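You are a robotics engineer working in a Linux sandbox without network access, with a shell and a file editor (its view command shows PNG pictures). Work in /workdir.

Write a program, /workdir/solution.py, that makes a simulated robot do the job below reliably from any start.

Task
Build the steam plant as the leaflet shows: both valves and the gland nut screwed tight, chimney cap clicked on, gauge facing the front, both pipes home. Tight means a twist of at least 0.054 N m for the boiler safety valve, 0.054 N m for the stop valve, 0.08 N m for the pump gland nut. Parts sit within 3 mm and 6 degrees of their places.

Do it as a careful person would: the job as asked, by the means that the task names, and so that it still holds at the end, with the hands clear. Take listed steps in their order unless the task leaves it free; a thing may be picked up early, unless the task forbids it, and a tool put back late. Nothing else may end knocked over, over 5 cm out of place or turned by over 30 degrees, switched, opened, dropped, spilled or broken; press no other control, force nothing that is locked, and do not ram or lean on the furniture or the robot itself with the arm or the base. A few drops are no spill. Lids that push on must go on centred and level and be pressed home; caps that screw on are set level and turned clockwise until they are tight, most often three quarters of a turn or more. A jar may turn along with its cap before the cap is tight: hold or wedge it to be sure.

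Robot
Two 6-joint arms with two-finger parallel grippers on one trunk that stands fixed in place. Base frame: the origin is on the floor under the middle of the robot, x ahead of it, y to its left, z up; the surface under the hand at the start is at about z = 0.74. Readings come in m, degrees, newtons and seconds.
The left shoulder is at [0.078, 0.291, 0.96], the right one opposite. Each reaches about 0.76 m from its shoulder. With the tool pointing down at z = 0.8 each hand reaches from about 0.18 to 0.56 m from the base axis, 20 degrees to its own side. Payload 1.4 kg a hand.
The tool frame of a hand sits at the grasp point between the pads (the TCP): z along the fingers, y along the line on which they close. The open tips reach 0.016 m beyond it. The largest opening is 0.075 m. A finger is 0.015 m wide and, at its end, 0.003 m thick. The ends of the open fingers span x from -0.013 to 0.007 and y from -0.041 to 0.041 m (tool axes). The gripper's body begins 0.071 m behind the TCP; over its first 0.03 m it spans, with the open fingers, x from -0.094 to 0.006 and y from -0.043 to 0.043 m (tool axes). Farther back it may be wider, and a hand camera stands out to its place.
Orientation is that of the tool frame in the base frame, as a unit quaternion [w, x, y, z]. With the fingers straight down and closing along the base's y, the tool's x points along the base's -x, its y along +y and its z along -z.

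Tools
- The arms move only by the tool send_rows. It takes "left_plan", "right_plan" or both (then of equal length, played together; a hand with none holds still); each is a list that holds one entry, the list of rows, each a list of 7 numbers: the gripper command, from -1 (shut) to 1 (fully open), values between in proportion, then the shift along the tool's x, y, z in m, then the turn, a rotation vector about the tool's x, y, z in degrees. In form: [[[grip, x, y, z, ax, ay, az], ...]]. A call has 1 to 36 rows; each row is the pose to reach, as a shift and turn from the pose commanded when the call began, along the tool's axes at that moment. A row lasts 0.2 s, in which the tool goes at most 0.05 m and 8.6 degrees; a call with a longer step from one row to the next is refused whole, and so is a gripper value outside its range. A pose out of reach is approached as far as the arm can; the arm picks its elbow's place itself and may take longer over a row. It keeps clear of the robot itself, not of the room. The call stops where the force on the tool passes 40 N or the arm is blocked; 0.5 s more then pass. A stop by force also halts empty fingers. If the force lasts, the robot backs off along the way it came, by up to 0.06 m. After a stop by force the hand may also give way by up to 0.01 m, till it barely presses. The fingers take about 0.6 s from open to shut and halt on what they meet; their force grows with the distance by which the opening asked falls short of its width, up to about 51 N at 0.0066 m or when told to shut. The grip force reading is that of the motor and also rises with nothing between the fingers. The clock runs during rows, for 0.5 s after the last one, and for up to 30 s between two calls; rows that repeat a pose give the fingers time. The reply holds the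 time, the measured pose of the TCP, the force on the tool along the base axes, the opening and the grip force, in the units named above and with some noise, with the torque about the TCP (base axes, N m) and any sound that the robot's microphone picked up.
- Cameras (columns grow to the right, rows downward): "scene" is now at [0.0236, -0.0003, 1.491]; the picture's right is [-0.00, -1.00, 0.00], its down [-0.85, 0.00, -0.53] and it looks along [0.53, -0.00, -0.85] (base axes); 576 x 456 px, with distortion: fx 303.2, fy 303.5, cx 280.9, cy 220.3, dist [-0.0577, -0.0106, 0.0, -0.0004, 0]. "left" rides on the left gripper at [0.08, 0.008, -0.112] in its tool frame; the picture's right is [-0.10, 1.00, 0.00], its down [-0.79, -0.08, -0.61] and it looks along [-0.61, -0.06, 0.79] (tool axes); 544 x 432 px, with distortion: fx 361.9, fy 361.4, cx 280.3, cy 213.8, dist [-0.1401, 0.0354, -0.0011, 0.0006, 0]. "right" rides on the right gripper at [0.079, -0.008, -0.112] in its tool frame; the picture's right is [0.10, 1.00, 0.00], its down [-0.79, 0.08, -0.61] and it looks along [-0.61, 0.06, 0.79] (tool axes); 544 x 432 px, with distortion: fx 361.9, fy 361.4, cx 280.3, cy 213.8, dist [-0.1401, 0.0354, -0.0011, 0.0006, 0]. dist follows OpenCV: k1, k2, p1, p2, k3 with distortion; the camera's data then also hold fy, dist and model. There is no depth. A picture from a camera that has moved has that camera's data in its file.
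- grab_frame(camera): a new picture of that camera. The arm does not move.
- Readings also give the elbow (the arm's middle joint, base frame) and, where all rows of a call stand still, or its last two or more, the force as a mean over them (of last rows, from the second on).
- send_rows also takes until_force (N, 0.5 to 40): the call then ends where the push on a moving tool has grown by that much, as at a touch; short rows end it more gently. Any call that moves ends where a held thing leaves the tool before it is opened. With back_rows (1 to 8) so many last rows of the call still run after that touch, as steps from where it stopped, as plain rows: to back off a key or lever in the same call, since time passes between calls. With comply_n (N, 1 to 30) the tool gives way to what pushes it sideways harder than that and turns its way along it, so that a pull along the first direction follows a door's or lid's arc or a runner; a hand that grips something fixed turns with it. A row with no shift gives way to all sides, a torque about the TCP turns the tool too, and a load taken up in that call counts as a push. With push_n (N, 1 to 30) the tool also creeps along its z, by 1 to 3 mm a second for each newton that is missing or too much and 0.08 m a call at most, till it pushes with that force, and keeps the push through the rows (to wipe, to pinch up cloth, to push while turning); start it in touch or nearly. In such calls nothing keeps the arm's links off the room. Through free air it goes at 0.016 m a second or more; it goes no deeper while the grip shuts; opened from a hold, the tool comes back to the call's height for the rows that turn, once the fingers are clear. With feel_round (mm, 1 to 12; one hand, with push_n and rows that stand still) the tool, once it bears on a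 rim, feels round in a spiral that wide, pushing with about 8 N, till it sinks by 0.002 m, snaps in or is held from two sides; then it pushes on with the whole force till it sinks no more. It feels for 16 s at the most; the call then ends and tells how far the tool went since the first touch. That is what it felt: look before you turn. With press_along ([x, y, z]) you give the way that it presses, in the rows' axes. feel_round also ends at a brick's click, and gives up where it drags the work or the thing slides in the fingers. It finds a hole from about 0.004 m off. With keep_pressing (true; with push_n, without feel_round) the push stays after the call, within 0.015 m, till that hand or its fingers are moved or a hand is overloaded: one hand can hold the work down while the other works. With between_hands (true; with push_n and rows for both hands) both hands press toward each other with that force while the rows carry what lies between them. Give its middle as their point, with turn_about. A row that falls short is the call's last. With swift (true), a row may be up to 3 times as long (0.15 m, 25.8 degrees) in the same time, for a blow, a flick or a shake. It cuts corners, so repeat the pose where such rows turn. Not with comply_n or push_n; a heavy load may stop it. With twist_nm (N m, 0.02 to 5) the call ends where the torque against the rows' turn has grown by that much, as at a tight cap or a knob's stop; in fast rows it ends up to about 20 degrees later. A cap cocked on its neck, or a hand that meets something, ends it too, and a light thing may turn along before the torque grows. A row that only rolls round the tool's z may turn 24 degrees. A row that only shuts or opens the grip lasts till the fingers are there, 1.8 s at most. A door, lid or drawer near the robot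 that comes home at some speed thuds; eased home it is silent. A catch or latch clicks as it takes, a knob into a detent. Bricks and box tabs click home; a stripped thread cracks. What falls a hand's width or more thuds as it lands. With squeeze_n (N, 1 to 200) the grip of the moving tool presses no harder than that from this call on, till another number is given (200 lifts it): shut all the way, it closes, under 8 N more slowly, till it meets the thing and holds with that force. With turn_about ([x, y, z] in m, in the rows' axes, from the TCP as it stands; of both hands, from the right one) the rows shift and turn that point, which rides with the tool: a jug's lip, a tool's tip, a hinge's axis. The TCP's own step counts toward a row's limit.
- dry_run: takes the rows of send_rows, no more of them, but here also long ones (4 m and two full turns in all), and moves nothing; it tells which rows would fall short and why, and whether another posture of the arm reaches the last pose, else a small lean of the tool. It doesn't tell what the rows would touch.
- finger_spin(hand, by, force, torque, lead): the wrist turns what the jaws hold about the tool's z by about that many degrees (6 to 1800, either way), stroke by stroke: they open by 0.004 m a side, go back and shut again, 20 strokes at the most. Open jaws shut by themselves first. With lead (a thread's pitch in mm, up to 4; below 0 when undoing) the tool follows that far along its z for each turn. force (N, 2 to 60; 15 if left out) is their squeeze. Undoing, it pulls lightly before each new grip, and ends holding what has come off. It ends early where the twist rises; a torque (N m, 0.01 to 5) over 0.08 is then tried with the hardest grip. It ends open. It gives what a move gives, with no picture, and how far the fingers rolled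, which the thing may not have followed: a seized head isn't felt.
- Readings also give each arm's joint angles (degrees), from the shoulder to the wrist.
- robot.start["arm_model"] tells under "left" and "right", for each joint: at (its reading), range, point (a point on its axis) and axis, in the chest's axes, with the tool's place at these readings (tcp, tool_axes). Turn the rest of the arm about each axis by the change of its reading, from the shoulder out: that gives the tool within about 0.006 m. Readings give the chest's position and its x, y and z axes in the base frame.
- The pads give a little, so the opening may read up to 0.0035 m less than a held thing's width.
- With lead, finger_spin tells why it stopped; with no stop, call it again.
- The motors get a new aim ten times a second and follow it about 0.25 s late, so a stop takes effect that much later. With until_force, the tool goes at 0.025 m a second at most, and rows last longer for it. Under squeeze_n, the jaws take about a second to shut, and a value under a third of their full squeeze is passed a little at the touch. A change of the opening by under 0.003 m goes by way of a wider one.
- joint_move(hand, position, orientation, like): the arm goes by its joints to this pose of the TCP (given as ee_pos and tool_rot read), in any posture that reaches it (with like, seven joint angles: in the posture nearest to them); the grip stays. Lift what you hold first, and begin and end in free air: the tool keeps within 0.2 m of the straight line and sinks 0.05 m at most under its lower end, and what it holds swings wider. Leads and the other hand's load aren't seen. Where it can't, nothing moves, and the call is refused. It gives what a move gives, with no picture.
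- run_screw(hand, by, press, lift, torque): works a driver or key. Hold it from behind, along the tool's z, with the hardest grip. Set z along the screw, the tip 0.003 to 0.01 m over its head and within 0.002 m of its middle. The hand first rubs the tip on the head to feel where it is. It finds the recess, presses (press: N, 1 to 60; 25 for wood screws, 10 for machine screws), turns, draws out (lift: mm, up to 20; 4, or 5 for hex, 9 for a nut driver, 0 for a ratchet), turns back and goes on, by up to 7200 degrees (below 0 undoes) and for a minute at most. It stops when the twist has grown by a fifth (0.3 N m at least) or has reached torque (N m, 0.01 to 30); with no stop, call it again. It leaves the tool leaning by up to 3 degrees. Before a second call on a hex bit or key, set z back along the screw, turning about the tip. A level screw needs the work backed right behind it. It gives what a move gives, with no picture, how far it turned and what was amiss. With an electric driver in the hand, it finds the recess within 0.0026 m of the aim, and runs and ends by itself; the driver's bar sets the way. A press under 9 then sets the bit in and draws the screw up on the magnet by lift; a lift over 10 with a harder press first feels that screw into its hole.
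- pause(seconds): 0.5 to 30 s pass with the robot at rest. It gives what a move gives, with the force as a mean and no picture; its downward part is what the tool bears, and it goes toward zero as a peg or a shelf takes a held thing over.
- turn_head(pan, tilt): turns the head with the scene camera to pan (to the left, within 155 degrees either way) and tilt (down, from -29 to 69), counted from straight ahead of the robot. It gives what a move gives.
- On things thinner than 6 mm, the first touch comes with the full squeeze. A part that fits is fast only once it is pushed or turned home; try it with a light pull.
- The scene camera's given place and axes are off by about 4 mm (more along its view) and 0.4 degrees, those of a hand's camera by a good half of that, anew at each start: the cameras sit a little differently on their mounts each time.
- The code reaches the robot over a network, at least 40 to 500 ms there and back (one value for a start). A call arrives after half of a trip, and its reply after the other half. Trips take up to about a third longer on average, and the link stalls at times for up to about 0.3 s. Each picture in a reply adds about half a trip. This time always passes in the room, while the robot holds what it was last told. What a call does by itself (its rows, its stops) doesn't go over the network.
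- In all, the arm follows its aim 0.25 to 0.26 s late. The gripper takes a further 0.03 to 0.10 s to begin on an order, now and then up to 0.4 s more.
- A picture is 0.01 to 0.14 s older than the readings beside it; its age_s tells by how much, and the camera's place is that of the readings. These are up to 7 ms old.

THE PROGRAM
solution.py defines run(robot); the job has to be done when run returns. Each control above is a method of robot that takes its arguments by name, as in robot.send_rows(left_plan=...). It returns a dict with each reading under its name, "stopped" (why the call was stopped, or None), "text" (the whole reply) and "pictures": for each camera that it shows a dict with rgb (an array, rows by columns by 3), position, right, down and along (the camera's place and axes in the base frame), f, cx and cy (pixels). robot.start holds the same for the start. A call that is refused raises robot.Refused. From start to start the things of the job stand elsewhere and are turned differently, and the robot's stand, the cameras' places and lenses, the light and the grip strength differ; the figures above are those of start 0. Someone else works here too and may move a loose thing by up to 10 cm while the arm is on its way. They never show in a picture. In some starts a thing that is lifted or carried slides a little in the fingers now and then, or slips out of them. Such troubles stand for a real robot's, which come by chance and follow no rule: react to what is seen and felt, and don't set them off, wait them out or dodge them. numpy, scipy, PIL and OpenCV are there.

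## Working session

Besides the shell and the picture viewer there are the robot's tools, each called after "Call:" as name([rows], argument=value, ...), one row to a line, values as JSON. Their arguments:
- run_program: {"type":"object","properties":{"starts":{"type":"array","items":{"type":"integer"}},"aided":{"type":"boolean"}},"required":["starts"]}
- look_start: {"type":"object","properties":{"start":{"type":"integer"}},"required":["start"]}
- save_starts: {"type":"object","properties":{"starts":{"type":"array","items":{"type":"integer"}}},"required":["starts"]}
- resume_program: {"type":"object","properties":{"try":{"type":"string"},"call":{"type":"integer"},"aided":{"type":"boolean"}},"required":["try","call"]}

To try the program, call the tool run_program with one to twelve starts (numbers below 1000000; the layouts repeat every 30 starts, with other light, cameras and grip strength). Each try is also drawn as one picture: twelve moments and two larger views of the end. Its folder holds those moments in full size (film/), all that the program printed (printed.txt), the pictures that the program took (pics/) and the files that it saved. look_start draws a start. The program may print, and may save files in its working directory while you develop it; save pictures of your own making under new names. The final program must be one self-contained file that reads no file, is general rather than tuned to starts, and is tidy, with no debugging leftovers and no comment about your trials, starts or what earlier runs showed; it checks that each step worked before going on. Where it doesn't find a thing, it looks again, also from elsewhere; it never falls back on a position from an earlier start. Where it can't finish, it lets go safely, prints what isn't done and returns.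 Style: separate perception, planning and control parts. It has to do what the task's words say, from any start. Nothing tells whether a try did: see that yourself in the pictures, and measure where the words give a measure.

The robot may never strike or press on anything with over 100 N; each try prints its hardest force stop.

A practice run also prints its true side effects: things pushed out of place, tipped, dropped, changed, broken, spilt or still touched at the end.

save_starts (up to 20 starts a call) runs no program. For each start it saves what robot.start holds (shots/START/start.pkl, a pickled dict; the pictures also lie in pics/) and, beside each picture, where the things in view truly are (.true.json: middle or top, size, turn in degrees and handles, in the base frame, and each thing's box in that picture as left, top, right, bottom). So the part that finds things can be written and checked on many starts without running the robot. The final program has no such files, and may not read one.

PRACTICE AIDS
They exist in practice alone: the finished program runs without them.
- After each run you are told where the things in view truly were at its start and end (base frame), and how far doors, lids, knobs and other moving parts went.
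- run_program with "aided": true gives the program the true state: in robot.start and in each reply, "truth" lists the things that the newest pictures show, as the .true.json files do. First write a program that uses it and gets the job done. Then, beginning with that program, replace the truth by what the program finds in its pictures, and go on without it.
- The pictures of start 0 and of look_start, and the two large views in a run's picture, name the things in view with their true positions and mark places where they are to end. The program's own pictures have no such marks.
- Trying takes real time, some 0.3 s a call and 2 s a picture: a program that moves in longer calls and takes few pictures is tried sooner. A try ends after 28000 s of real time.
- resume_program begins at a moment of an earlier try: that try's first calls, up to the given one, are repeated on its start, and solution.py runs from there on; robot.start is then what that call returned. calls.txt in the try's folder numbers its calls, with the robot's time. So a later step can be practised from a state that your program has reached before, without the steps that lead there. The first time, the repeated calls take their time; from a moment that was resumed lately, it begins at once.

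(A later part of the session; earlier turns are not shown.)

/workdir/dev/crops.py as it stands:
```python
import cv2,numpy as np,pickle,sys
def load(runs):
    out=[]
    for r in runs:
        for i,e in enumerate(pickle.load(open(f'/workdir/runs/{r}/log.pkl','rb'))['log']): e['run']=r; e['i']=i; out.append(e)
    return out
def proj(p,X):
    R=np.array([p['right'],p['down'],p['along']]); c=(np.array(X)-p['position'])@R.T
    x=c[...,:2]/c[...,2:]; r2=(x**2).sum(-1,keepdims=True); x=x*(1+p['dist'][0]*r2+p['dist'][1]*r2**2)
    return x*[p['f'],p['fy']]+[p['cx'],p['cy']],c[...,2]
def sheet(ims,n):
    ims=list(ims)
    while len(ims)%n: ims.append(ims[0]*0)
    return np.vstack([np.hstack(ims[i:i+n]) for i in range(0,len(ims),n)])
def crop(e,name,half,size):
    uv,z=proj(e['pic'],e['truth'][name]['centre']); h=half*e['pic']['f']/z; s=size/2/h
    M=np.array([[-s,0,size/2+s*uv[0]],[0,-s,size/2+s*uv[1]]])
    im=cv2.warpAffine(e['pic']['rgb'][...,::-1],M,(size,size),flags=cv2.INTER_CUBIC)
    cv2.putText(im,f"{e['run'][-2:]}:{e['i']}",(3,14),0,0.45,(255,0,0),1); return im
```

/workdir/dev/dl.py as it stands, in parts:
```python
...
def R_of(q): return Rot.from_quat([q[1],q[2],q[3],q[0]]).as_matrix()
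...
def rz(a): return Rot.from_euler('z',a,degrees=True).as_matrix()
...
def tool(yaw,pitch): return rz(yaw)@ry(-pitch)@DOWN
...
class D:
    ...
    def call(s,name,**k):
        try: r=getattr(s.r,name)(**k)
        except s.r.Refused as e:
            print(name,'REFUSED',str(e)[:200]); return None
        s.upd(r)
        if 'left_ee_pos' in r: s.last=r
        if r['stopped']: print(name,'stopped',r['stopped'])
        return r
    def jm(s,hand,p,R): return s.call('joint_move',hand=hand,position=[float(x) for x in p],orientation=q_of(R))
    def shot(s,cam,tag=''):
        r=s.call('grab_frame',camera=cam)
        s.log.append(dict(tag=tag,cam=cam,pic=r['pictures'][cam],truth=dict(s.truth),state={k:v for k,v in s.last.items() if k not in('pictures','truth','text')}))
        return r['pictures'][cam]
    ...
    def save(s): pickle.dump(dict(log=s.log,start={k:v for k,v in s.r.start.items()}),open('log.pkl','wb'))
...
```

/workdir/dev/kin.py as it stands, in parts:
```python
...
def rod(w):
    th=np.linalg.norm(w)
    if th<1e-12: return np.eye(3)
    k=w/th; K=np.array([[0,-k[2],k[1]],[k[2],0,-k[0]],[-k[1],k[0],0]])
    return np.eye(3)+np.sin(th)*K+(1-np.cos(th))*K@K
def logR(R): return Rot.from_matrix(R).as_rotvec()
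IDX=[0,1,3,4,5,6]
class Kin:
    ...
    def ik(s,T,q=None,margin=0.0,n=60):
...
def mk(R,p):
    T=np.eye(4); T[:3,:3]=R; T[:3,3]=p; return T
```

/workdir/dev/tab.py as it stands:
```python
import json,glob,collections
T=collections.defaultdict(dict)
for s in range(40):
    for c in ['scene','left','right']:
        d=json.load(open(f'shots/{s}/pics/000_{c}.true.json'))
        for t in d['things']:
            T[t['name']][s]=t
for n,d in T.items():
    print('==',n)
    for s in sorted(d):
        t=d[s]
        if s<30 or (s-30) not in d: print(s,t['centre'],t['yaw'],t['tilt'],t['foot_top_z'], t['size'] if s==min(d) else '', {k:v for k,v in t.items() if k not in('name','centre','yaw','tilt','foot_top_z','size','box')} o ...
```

View /tmp/a.png

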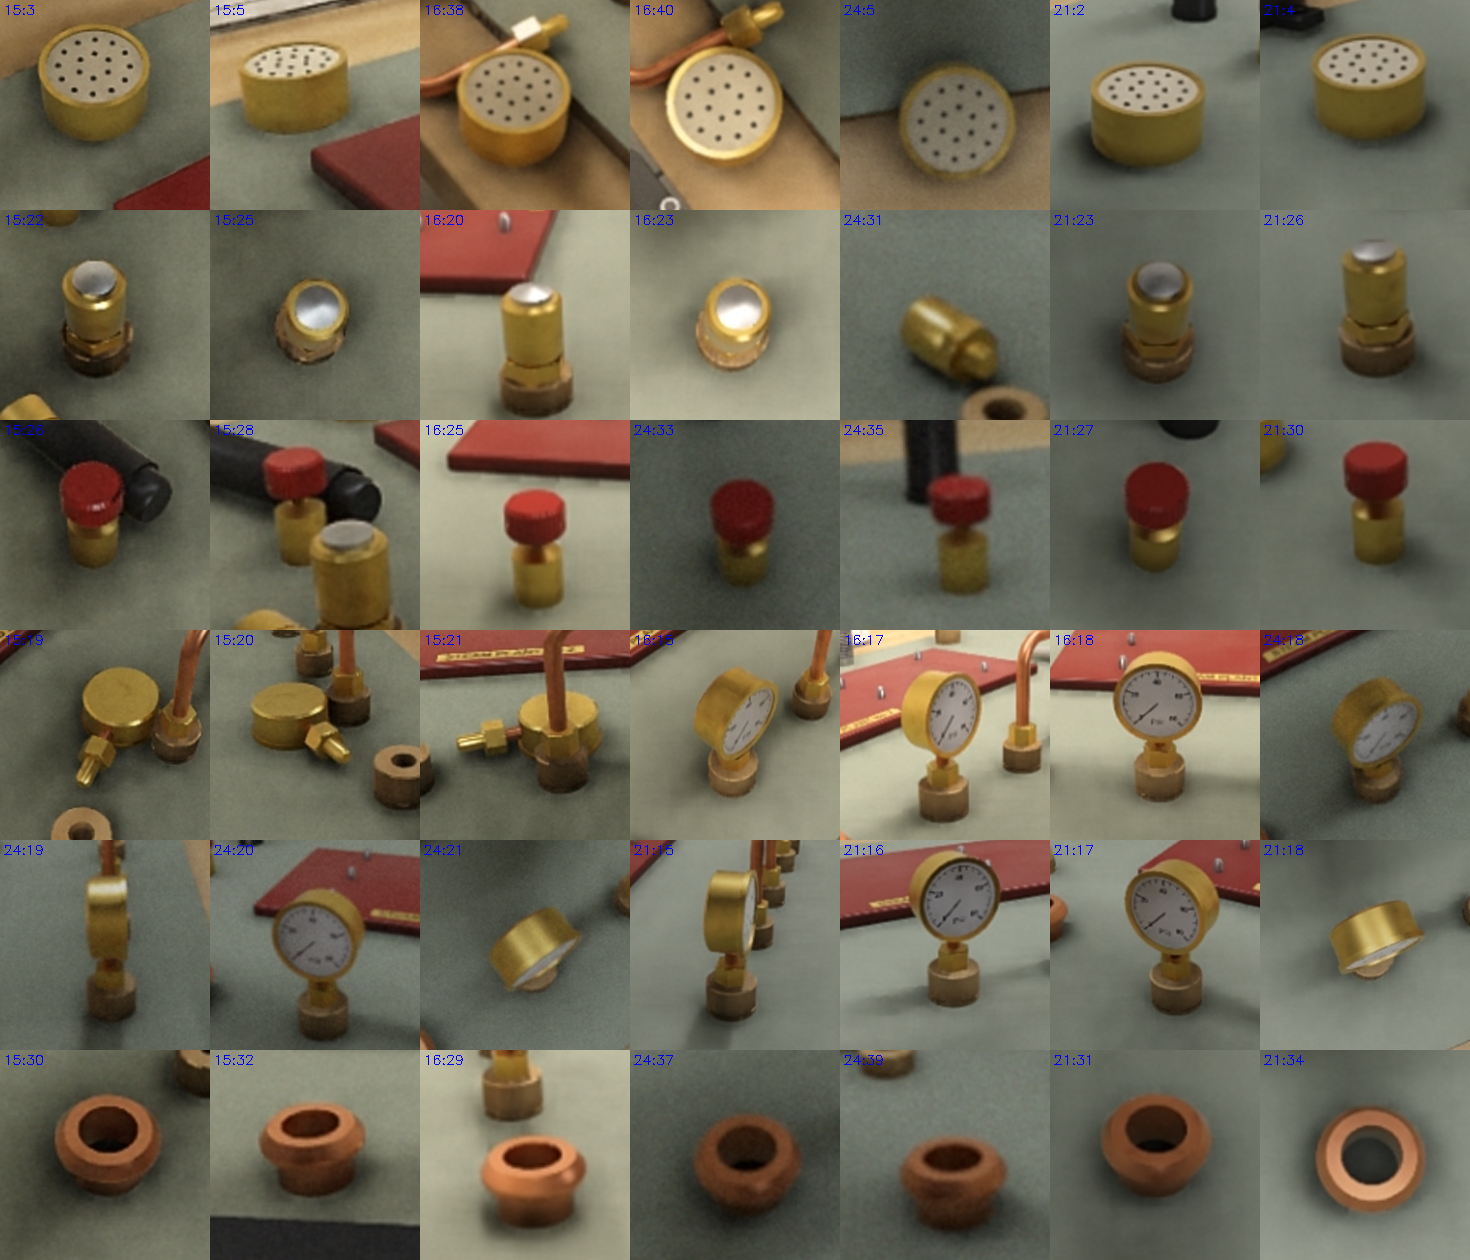

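View /tmp/b.png

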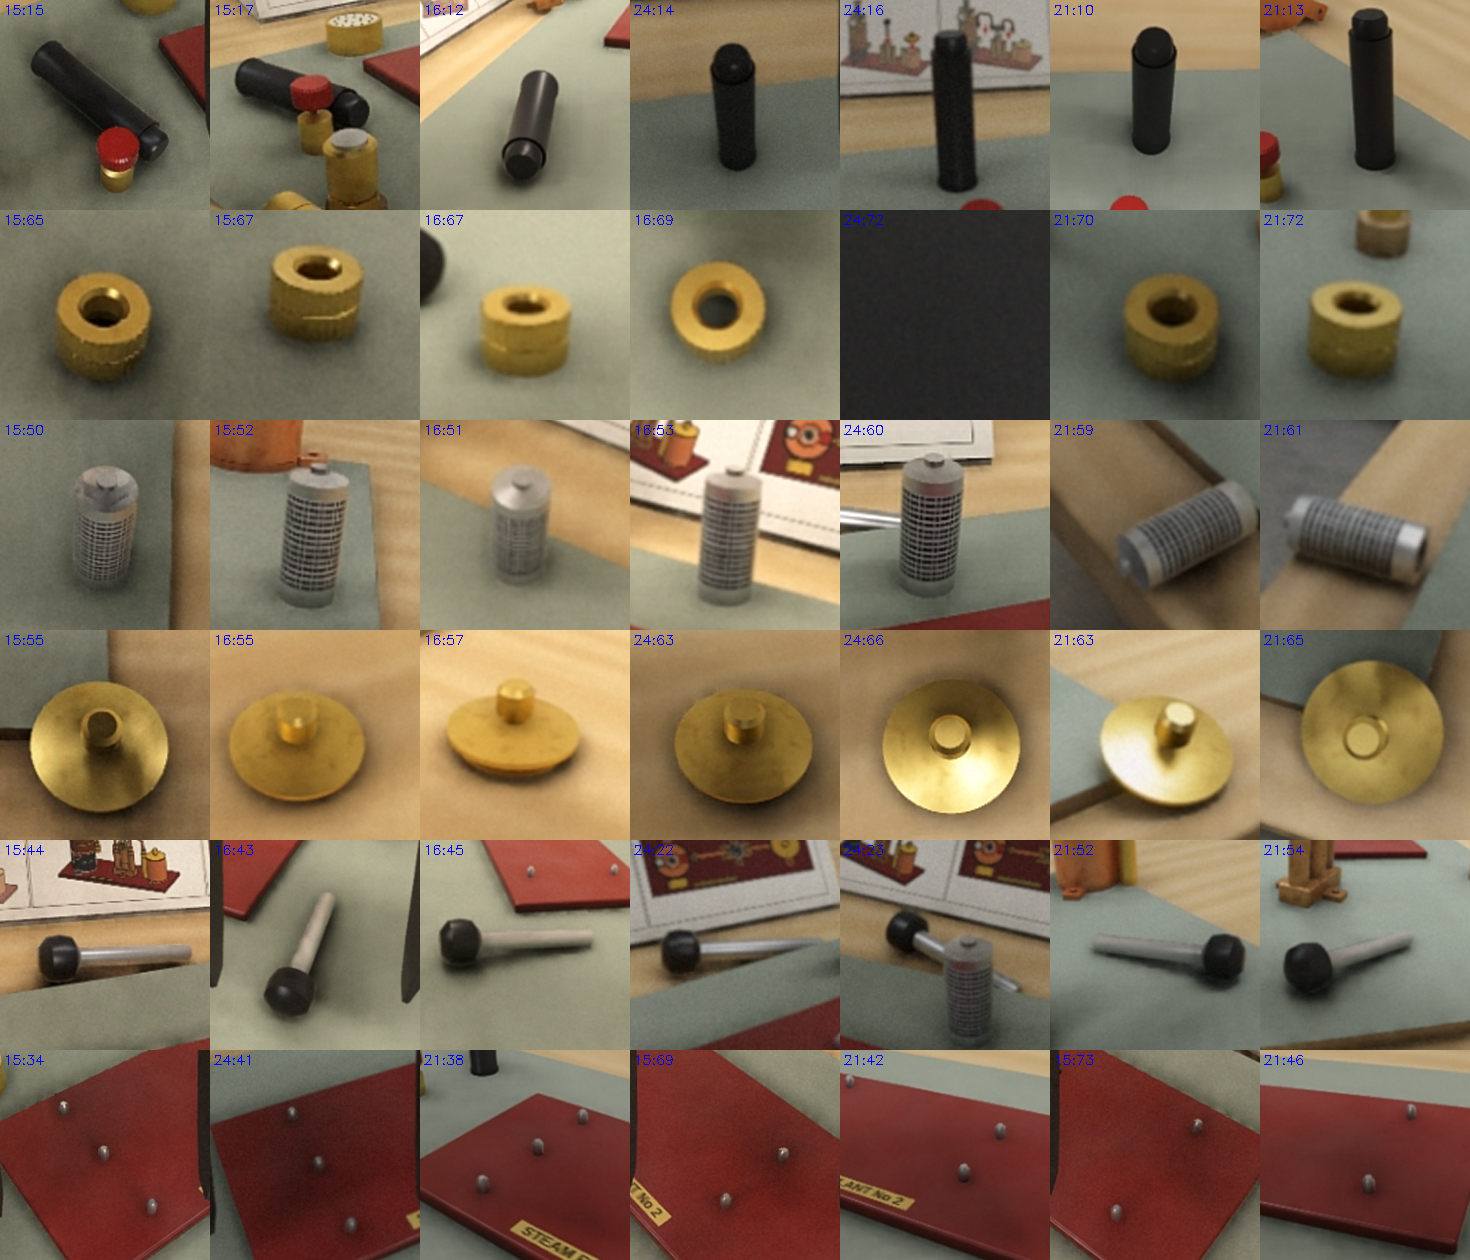

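```bash
cd /workdir
cat >> dev/dl.py <<'E'
class M:
    """tracks commanded pose"""
    def __init__(s,d,hand,p,R):
        s.d=d; s.h=hand; d.jm(hand,p,R); s.T=mk(R,p); s.g=1.0; s.k=Kin(d.r.start,hand); s.rec=[]
    def rows(s,Ts,gs=None):
        out=[]
        for i,T in enumerate(Ts):
            Dl=np.linalg.inv(s.T)@T
            out.append([float(s.g if gs is None else gs[i])]+[float(x) for x in np.r_[Dl[:3,3],np.degrees(logR(Dl[:3,:3]))]])
        return out
    def go(s,T,hold=0,step=0.04,tag='',**k):
        w=logR(s.T[:3,:3].T@T[:3,:3]); n=int(max(1,np.ceil(np.linalg.norm(T[:3,3]-s.T[:3,3])/step),np.ceil(np.degrees(np.linalg.norm(w))/8)))
        Ts=[mk(s.T[:3,:3]@rod(w*f),s.T[:3,3]*(1-f)+T[:3,3]*f) for f in np.arange(1,n+1)/n]+[T]*hold
        return s.send(Ts,tag=tag,**k)
    def send(s,Ts,gs=None,tag='',**k):
        r=s.d.call('send_rows',**{s.h+'_plan':[s.rows(Ts,gs)]},**k); s.T=Ts[-1].copy()
        s.rec.append(dict(tag=tag,cmd=s.T.copy(),**{a:b for a,b in r.items() if a not in('pictures','truth')})); return r
    def by(s,v,**k):
        T=s.T.copy(); T[:3,3]+=v; return s.go(T,**k)
E
cat > solution.py <<'E'
import sys; sys.path.insert(0,'/workdir/dev')
from dl import *
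def run(robot):
    d=D(robot)
    R=M(d,'right',[0.25,-0.45,1.0],tool(0,0)); L=M(d,'left',[0.3,0.35,1.0],tool(0,0))
    d.call('turn_head',pan=0,tilt=52); d.shot('scene')
    c=np.array(d.truth['wide copper pipe']['centre'])+[0.135,0.015,0]
    L.go(mk(tool(-25,25),[c[0]-0.05,c[1]+0.09,0.98]))
    L.go(mk(tool(-25,25),[c[0]-0.03,c[1]+0.07,0.86]))
    d.shot('left','step')
    for ax in range(3):
        for sg,n in((1,8),(-1,16),(1,8)):
            for i in range(n):
                L.by(np.eye(3)[ax]*sg*0.0015,tag=f'step{ax}')
                if i%4==3: d.shot('left','step')
    for i in range(3):
        r=d.call('pause',seconds=2); L.rec.append(dict(tag='pause',cmd=L.T.copy(),**{a:b for a,b in r.items() if a not in('pictures','truth')}))
    L.by(np.array([0,0,0.12]))
    L.go(mk(tool(0,45),[0.42,0.4,1.0])); R.go(mk(tool(0,45),[0.42,-0.4,1.0]))
    for g in(1,0.5,0,-0.5,-1,1):
        for m in(L,R):
            m.g=g; m.go(m.T,hold=4,tag='grip'); d.shot(m.h,'grip')
    R.go(mk(tool(45,50),[0.42,-0.15,0.98]))
    for yaw,pitch,roll in((0,0,0),(-30,20,0),(0,0,-90),(0,0,70),(-45,50,0),(-45,85,0),(-45,50,-90)):
        L.go(mk(tool(yaw,pitch)@rz(roll),[0.45 if pitch>10 else 0.38,0.08,0.93]),hold=1,tag='self'); d.shot('right','self'); d.shot('scene','self')
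    pickle.dump(L.rec,open('rec.pkl','wb'))
    d.save()
E
```

```text
(no output)
```

Call:
run_program(starts=[16,0], aided=true)

```text
start 16: the program ran to its end; ended at 189 s after 179 calls; force stops 0; side effects: none; picture: runs/009_start16/film.png
truly, at the start (base frame, m): gas burner middle [0.267, -0.087, 0.749], turned 163.0 degrees; firebox middle [0.342, 0.346, 0.773], turned -27.0 degrees; upright boiler middle [0.538, 0.401, 0.775], turned -178.0 degrees; tall chimney middle [0.54, 0.17, 0.786], turned -95.0 degrees; small boiler gauge middle [0.335, 0.035, 0.779], turned -90.0 degrees; feed pump middle [0.603, -0.007, 0.782], turned 97.0 degrees; pump ram middle [0.411, -0.21, 0.758], turned -83.0 degrees; copper feed tank middle [0.57, -0.383, 0.78], turned 180.0 degrees; water strainer middle [0.568, -0.108, 0.771], turned 104.0 degrees; feed tank lid middle [0.372, -0.481, 0.753], turned 97.0 degrees; wide copper pipe middle [0.335, -0.045, 0.782], turned -90.0 degrees; narrow copper pipe middle [0.335, -0.14, 0.776], turned -90.0 degrees; boiler safety valve middle [0.405, 0.17, 0.767], turned -90.0 degrees; stop valve middle [0.468, 0.185, 0.763], turned 95.0 degrees; copper chimney cap middle [0.335, 0.1, 0.757], turned -90.0 degrees; pump gland nut middle [0.33, -0.225, 0.757], turned -90.0 degrees
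truly, at the end (base frame, m): gas burner middle [0.267, -0.087, 0.749], turned 163.0 degrees; firebox middle [0.342, 0.346, 0.773], turned -27.0 degrees; upright boiler middle [0.538, 0.401, 0.775], turned -178.0 degrees; tall chimney middle [0.54, 0.17, 0.786], turned -95.0 degrees; small boiler gauge middle [0.335, 0.035, 0.779], turned -90.0 degrees; feed pump middle [0.603, -0.007, 0.782], turned 97.0 degrees; pump ram middle [0.411, -0.21, 0.758], turned -83.0 degrees; copper feed tank middle [0.57, -0.383, 0.78], turned 180.0 degrees; water strainer middle [0.568, -0.108, 0.771], turned 104.0 degrees; feed tank lid middle [0.372, -0.481, 0.753], turned 97.0 degrees; wide copper pipe middle [0.335, -0.045, 0.782], turned -90.0 degrees; narrow copper pipe middle [0.335, -0.14, 0.776], turned -90.0 degrees; boiler safety valve middle [0.405, 0.17, 0.767], turned -90.0 degrees; stop valve middle [0.468, 0.185, 0.763], turned 95.0 degrees; copper chimney cap middle [0.335, 0.1, 0.757], turned -90.0 degrees; pump gland nut middle [0.33, -0.225, 0.757], turned -90.0 degrees

start 0: the program ran to its end; ended at 179 s after 179 calls; force stops 0; side effects: none; picture: runs/009_start0/film.png
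truly, at the start (base frame, m): gas burner middle [0.38, 0.395, 0.754], turned 16.0 degrees; firebox middle [0.475, 0.369, 0.775], turned -29.0 degrees; upright boiler middle [0.601, 0.37, 0.799], turned -64.0 degrees; tall chimney middle [0.576, 0.239, 0.786], turned -175.0 degrees; small boiler gauge middle [0.385, 0.085, 0.779], turned -90.0 degrees; feed pump middle [0.562, -0.228, 0.785], turned 144.0 degrees; pump ram middle [0.664, 0.023, 0.783], turned 2.0 degrees; copper feed tank middle [0.589, -0.338, 0.78], turned 82.0 degrees; water strainer middle [0.306, 0.066, 0.762], turned -92.0 degrees; feed tank lid middle [0.503, -0.418, 0.753], turned -87.0 degrees; wide copper pipe middle [0.385, 0.005, 0.782], turned -90.0 degrees; narrow copper pipe middle [0.385, -0.09, 0.776], turned -90.0 degrees; boiler safety valve middle [0.455, 0.22, 0.767], turned -90.0 degrees; stop valve middle [0.534, 0.24, 0.763], turned 108.0 degrees; copper chimney cap middle [0.385, 0.15, 0.757], turned -90.0 degrees; pump gland nut middle [0.38, -0.175, 0.757], turned -90.0 degrees
truly, at the end (base frame, m): gas burner middle [0.38, 0.395, 0.754], turned 16.0 degrees; firebox middle [0.475, 0.369, 0.775], turned -29.0 degrees; upright boiler middle [0.601, 0.37, 0.799], turned -64.0 degrees; tall chimney middle [0.576, 0.239, 0.786], turned -175.0 degrees; small boiler gauge middle [0.385, 0.085, 0.779], turned -90.0 degrees; feed pump middle [0.562, -0.228, 0.785], turned 144.0 degrees; pump ram middle [0.664, 0.023, 0.783], turned 2.0 degrees; copper feed tank middle [0.589, -0.338, 0.78], turned 82.0 degrees; water strainer middle [0.306, 0.066, 0.762], turned -92.0 degrees; feed tank lid middle [0.503, -0.418, 0.753], turned -87.0 degrees; wide copper pipe middle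 [0.385, 0.005, 0.782], turned -90.0 degrees; narrow copper pipe middle [0.385, -0.09, 0.776], turned -90.0 degrees; boiler safety valve middle [0.455, 0.22, 0.767], turned -90.0 degrees; stop valve middle [0.534, 0.24, 0.763], turned 108.0 degrees; copper chimney cap middle [0.385, 0.15, 0.757], turned -90.0 degrees; pump gland nut middle [0.38, -0.175, 0.757], turned -90.0 degrees
```

```bash
cd /workdir; cat > /tmp/t.py <<'E'
import sys; sys.path.insert(0,'/workdir/dev')
from dl import *; from crops import *
np.set_printoptions(precision=1,suppress=True,linewidth=200)
run='009_start16'
rec=pickle.load(open(f'runs/{run}/rec.pkl','rb')); st=pickle.load(open(f'runs/{run}/log.pkl','rb'))['start']; k=Kin(st,'left')
p0=rec[1]['cmd'][:3,3]
for i,r in enumerate(rec[:104]):
    if i>3 and i%2: continue
    q=np.radians(np.array(r['left_joint angles'])[IDX]); qc,_=k.ik(r['cmd'],q); qm,_=k.ik(mk(R_of(r['left_tool_rot']),r['left_ee_pos']),q)
    print(r['tag'],(r['cmd'][:3,3]-p0)*1e3,(r['left_ee_pos']-p0)*1e3,np.round(np.degrees(qm-qc)*100).astype(int),np.array(r['left_contact_force']))
L=load([run])
cv2.imwrite('/tmp/a.png',sheet([e['pic']['rgb'][::-1,::-1,::-1] for e in L if e['tag']=='self' and e['cam']=='right']+[e['pic']['rgb'][::-1,::-1,::-1] for e in L if e['tag']=='grip' and e['cam']=='left'][2:5:2],3))
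E
python3 /tmp/t.py
```

```text
 [-20.  20. 120.] [-22.7  21.9 120. ] [ -7 -16   8  71 -12  17] [-3.6  2.  -1.3]
 [0. 0. 0.] [ 0.4 -0.2  1.6] [  0  -9 -22  23   2   2] [ 0.1 -0.4  0. ]
step0 [1.5 0.  0. ] [ 1.1 -0.1  0.1] [ 3 -5  5  2 -1  6] [-0.9  0.3  0.9]
step0 [3. 0. 0.] [ 1.6 -0.2  0.1] [ 12 -21  30  -6   3  14] [-2.4  0.8  0.6]
step0 [4.5 0.  0. ] [ 3.7 -0.9  0.1] [ 16 -10  16 -13   9  17] [-1.   1.1 -0.3]
step0 [7.5 0.  0. ] [ 6.9 -1.1  1. ] [ 23 -16   6  -3  28  30] [ 0.1 -0.2 -0.2]
step0 [10.5  0.   0. ] [ 9.2 -0.7  0.9] [ 23 -32  35 -16  29  31] [-1.1  0.9 -0.1]
step0 [10.5  0.   0. ] [10.5 -2.   1.1] [ 28   5 -31  13  28  24] [ 0.9 -0.2  0.1]
step0 [7.5 0.  0. ] [ 7.5 -0.5 -1.3] [  9  43 -47  38  14  13] [ 3.1 -1.8 -0.6]
step0 [4.5 0.  0. ] [ 4.8  1.4 -2.6] [ -7  50 -30  32  25  -5] [ 2.8 -3.1  0.4]
step0 [1.5 0.  0. ] [ 1.9  1.3 -2.2] [-11  46 -33  35  10 -17] [ 1.8 -1.   1.1]
step0 [-1.5  0.   0. ] [-0.3  1.  -1.2] [-16  64 -88  82   4 -20] [ 1.4 -0.9  0.1]
step0 [-4.5  0.   0. ] [-3.6  0.9 -1.5] [-21  55 -65  59 -22 -31] [ 0.5 -1.1  0.4]
step0 [-7.5  0.   0. ] [-7.3  1.1 -1.2] [-18  39 -45  56 -21 -28] [0.8 0.  0.1]
step0 [-10.5   0.    0. ] [-10.3   0.8  -1. ] [-10  44 -58  69  -5 -13] [ 2.  -1.9 -0.5]
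step0 [-10.5   0.    0. ] [-11.6   0.8  -1.9] [  0  29 -14  39  -1  -3] [-0.5 -0.6 -0.6]
step0 [-7.5  0.   0. ] [-7.8 -1.   1.8] [ 16 -21  -6   9  13  15] [-0.6  1.3  0. ]
step0 [-4.5  0.   0. ] [-5.3 -1.   1.3] [ 19 -26  14  -6  17  30] [-1.6  0.3 -0.3]
step0 [-1.5  0.   0. ] [-2.2 -1.1  1.8] [ 20 -27   4   5  17  30] [-1.7  1.7 -0.3]
step1 [0.  1.5 0. ] [ 0.3 -0.2  2.5] [ 24 -12 -34  23  33  31] [ 1.3 -0.7  0.2]
step1 [0.  4.5 0. ] [-0.9  3.3 -1.1] [ 30  29 -26  26  40  39] [ 2.9 -1.8 -0.3]
step1 [0.  7.5 0. ] [-0.5  7.1 -1.5] [ 16  37 -32  33  31  28] [ 3.2 -2.2 -0.7]
step1 [ 0.  10.5  0. ] [-0.8 10.4 -1.7] [ 20  33 -21  31  43  29] [ 1.7 -1.   1. ]
step1 [ 0.  10.5  0. ] [-0.6 11.  -1.9] [ 10  39 -28  42  35  21] [ 0.3 -1.3 -0.2]
step1 [0.  7.5 0. ] [-1.1  9.3 -1.1] [-5  6  5 36 15 -1] [-1.1 -0.2 -0.9]
step1 [0.  4.5 0. ] [0.2 5.5 0.6] [ -8 -16  13  -1   9  -7] [-0.2  0.9 -0.9]
step1 [0.  1.5 0. ] [ 0.7  2.6 -0.2] [-12  -2  10 -12   5 -22] [-2.4  1.7  0. ]
step1 [ 0.  -1.5  0. ] [ 0.8 -0.8  0.9] [-13  -8  -7   6  -6 -20] [-1.7  1.8 -0.9]
step1 [ 0.  -4.5  0. ] [ 0.2 -3.7  1.5] [ -8 -32  20  -7   0 -17] [ 0.1  1.6 -0.1]
step1 [ 0.  -7.5  0. ] [ 0.9 -7.   1.4] [-10 -15  -4   0   0 -19] [ 1.1  0.3 -1. ]
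step1 [  0.  -10.5   0. ] [  0.4 -10.5   0.7] [-3 -5 -7  3  1  0] [-0.3  1.8 -0.1]
step1 [  0.  -10.5   0. ] [  1.2 -10.9   0.8] [ -4  13 -38  16   0  -2] [ 1.8 -1.9  0.2]
step1 [ 0.  -7.5  0. ] [ 0.1 -8.9 -1.1] [ 19  46 -54  33  25  32] [0.3 0.  0.4]
step1 [ 0.  -4.5  0. ] [-0.2 -5.7 -2.8] [ 20  71 -59  38  27  33] [ 1.3 -0.7 -0.1]
step1 [ 0.  -1.5  0. ] [-0.4 -1.9 -1.7] [ 17  53 -56  57  37  29] [ 1.1 -0.6  0.4]
step2 [0.  0.  1.5] [-0.6 -0.2 -1. ] [ 17  53 -37  38  37  28] [ 0.4 -0.2 -0.5]
step2 [0.  0.  4.5] [-1.1  0.3  0. ] [20 56  5 -3 48 29] [-0.8 -1.  -1.4]
step2 [0.  0.  7.5] [-1.3  0.5  2.9] [ 15  47  23 -16  33  15] [-0.2 -0.9 -0.6]
step2 [ 0.   0.  10.5] [-1.6  1.   6.2] [ 16  36  32 -11  47  25] [-0.2 -0.2 -0.5]
step2 [ 0.   0.  10.5] [-1.8  0.4  7.3] [20 29 18  7 35 20] [ 0.4 -0.2  0. ]
step2 [0.  0.  7.5] [-1.5  0.7  7.3] [ 14  10 -23  67  33  15] [-0.4  0.1  0.2]
step2 [0.  0.  4.5] [ 0.8 -0.7  7.1] [ 10   4 -68  65  30  19] [-0.5  0.1  1. ]
step2 [0.  0.  1.5] [ 0.5 -0.4  5.2] [ 15 -18 -58  71  46  20] [-0.1 -0.8  0.1]
step2 [ 0.   0.  -1.5] [ 0.6 -0.8  2.1] [ 15 -15 -60  66  33  10] [-0.6 -0.4  0.7]
step2 [ 0.   0.  -4.5] [ 0.2 -1.1 -2. ] [ 24   1 -63  68  43  18] [ 0.3 -0.7  0.2]
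step2 [ 0.   0.  -7.5] [ 0.8 -1.2 -3.9] [ 18  -8 -72  70  34  13] [ 0.2 -0.6 -0.7]
step2 [  0.    0.  -10.5] [ 1.3 -1.  -6.9] [ 12  -3 -80  73  32   7] [ 1.  -0.7  0. ]
step2 [  0.    0.  -10.5] [ 0.5 -0.8 -8.7] [ 20   0 -41  37  46  13] [-0.5  0.3  1.1]
step2 [ 0.   0.  -7.5] [ 0.1 -0.8 -8.5] [ 17  20  -8 -11  30  14] [-0.5  0.5 -0.4]
step2 [ 0.   0.  -4.5] [-0.2 -0.  -7.8] [ 11  45   2 -18  30  11] [-0.9  0.7 -1. ]
step2 [ 0.   0.  -1.5] [-0.9  0.5 -6.2] [ 13  49  25 -31  37  13] [-0.6 -0.1 -1. ]
pause [0. 0. 0.] [-0.9  1.1 -4.3] [  7  38  33 -29  34   7] [-0.1 -0.6 -1. ]
pause [0. 0. 0.] [-0.7  1.  -4. ] [  7  40  22 -20  34   7] [-0.8  0.2  0. ]
 [-20. 360. 140.] [-21.1 359.5 139.8] [ 17 -28  27   0  38  14] [-2.4 -1.1 -1.8]
```

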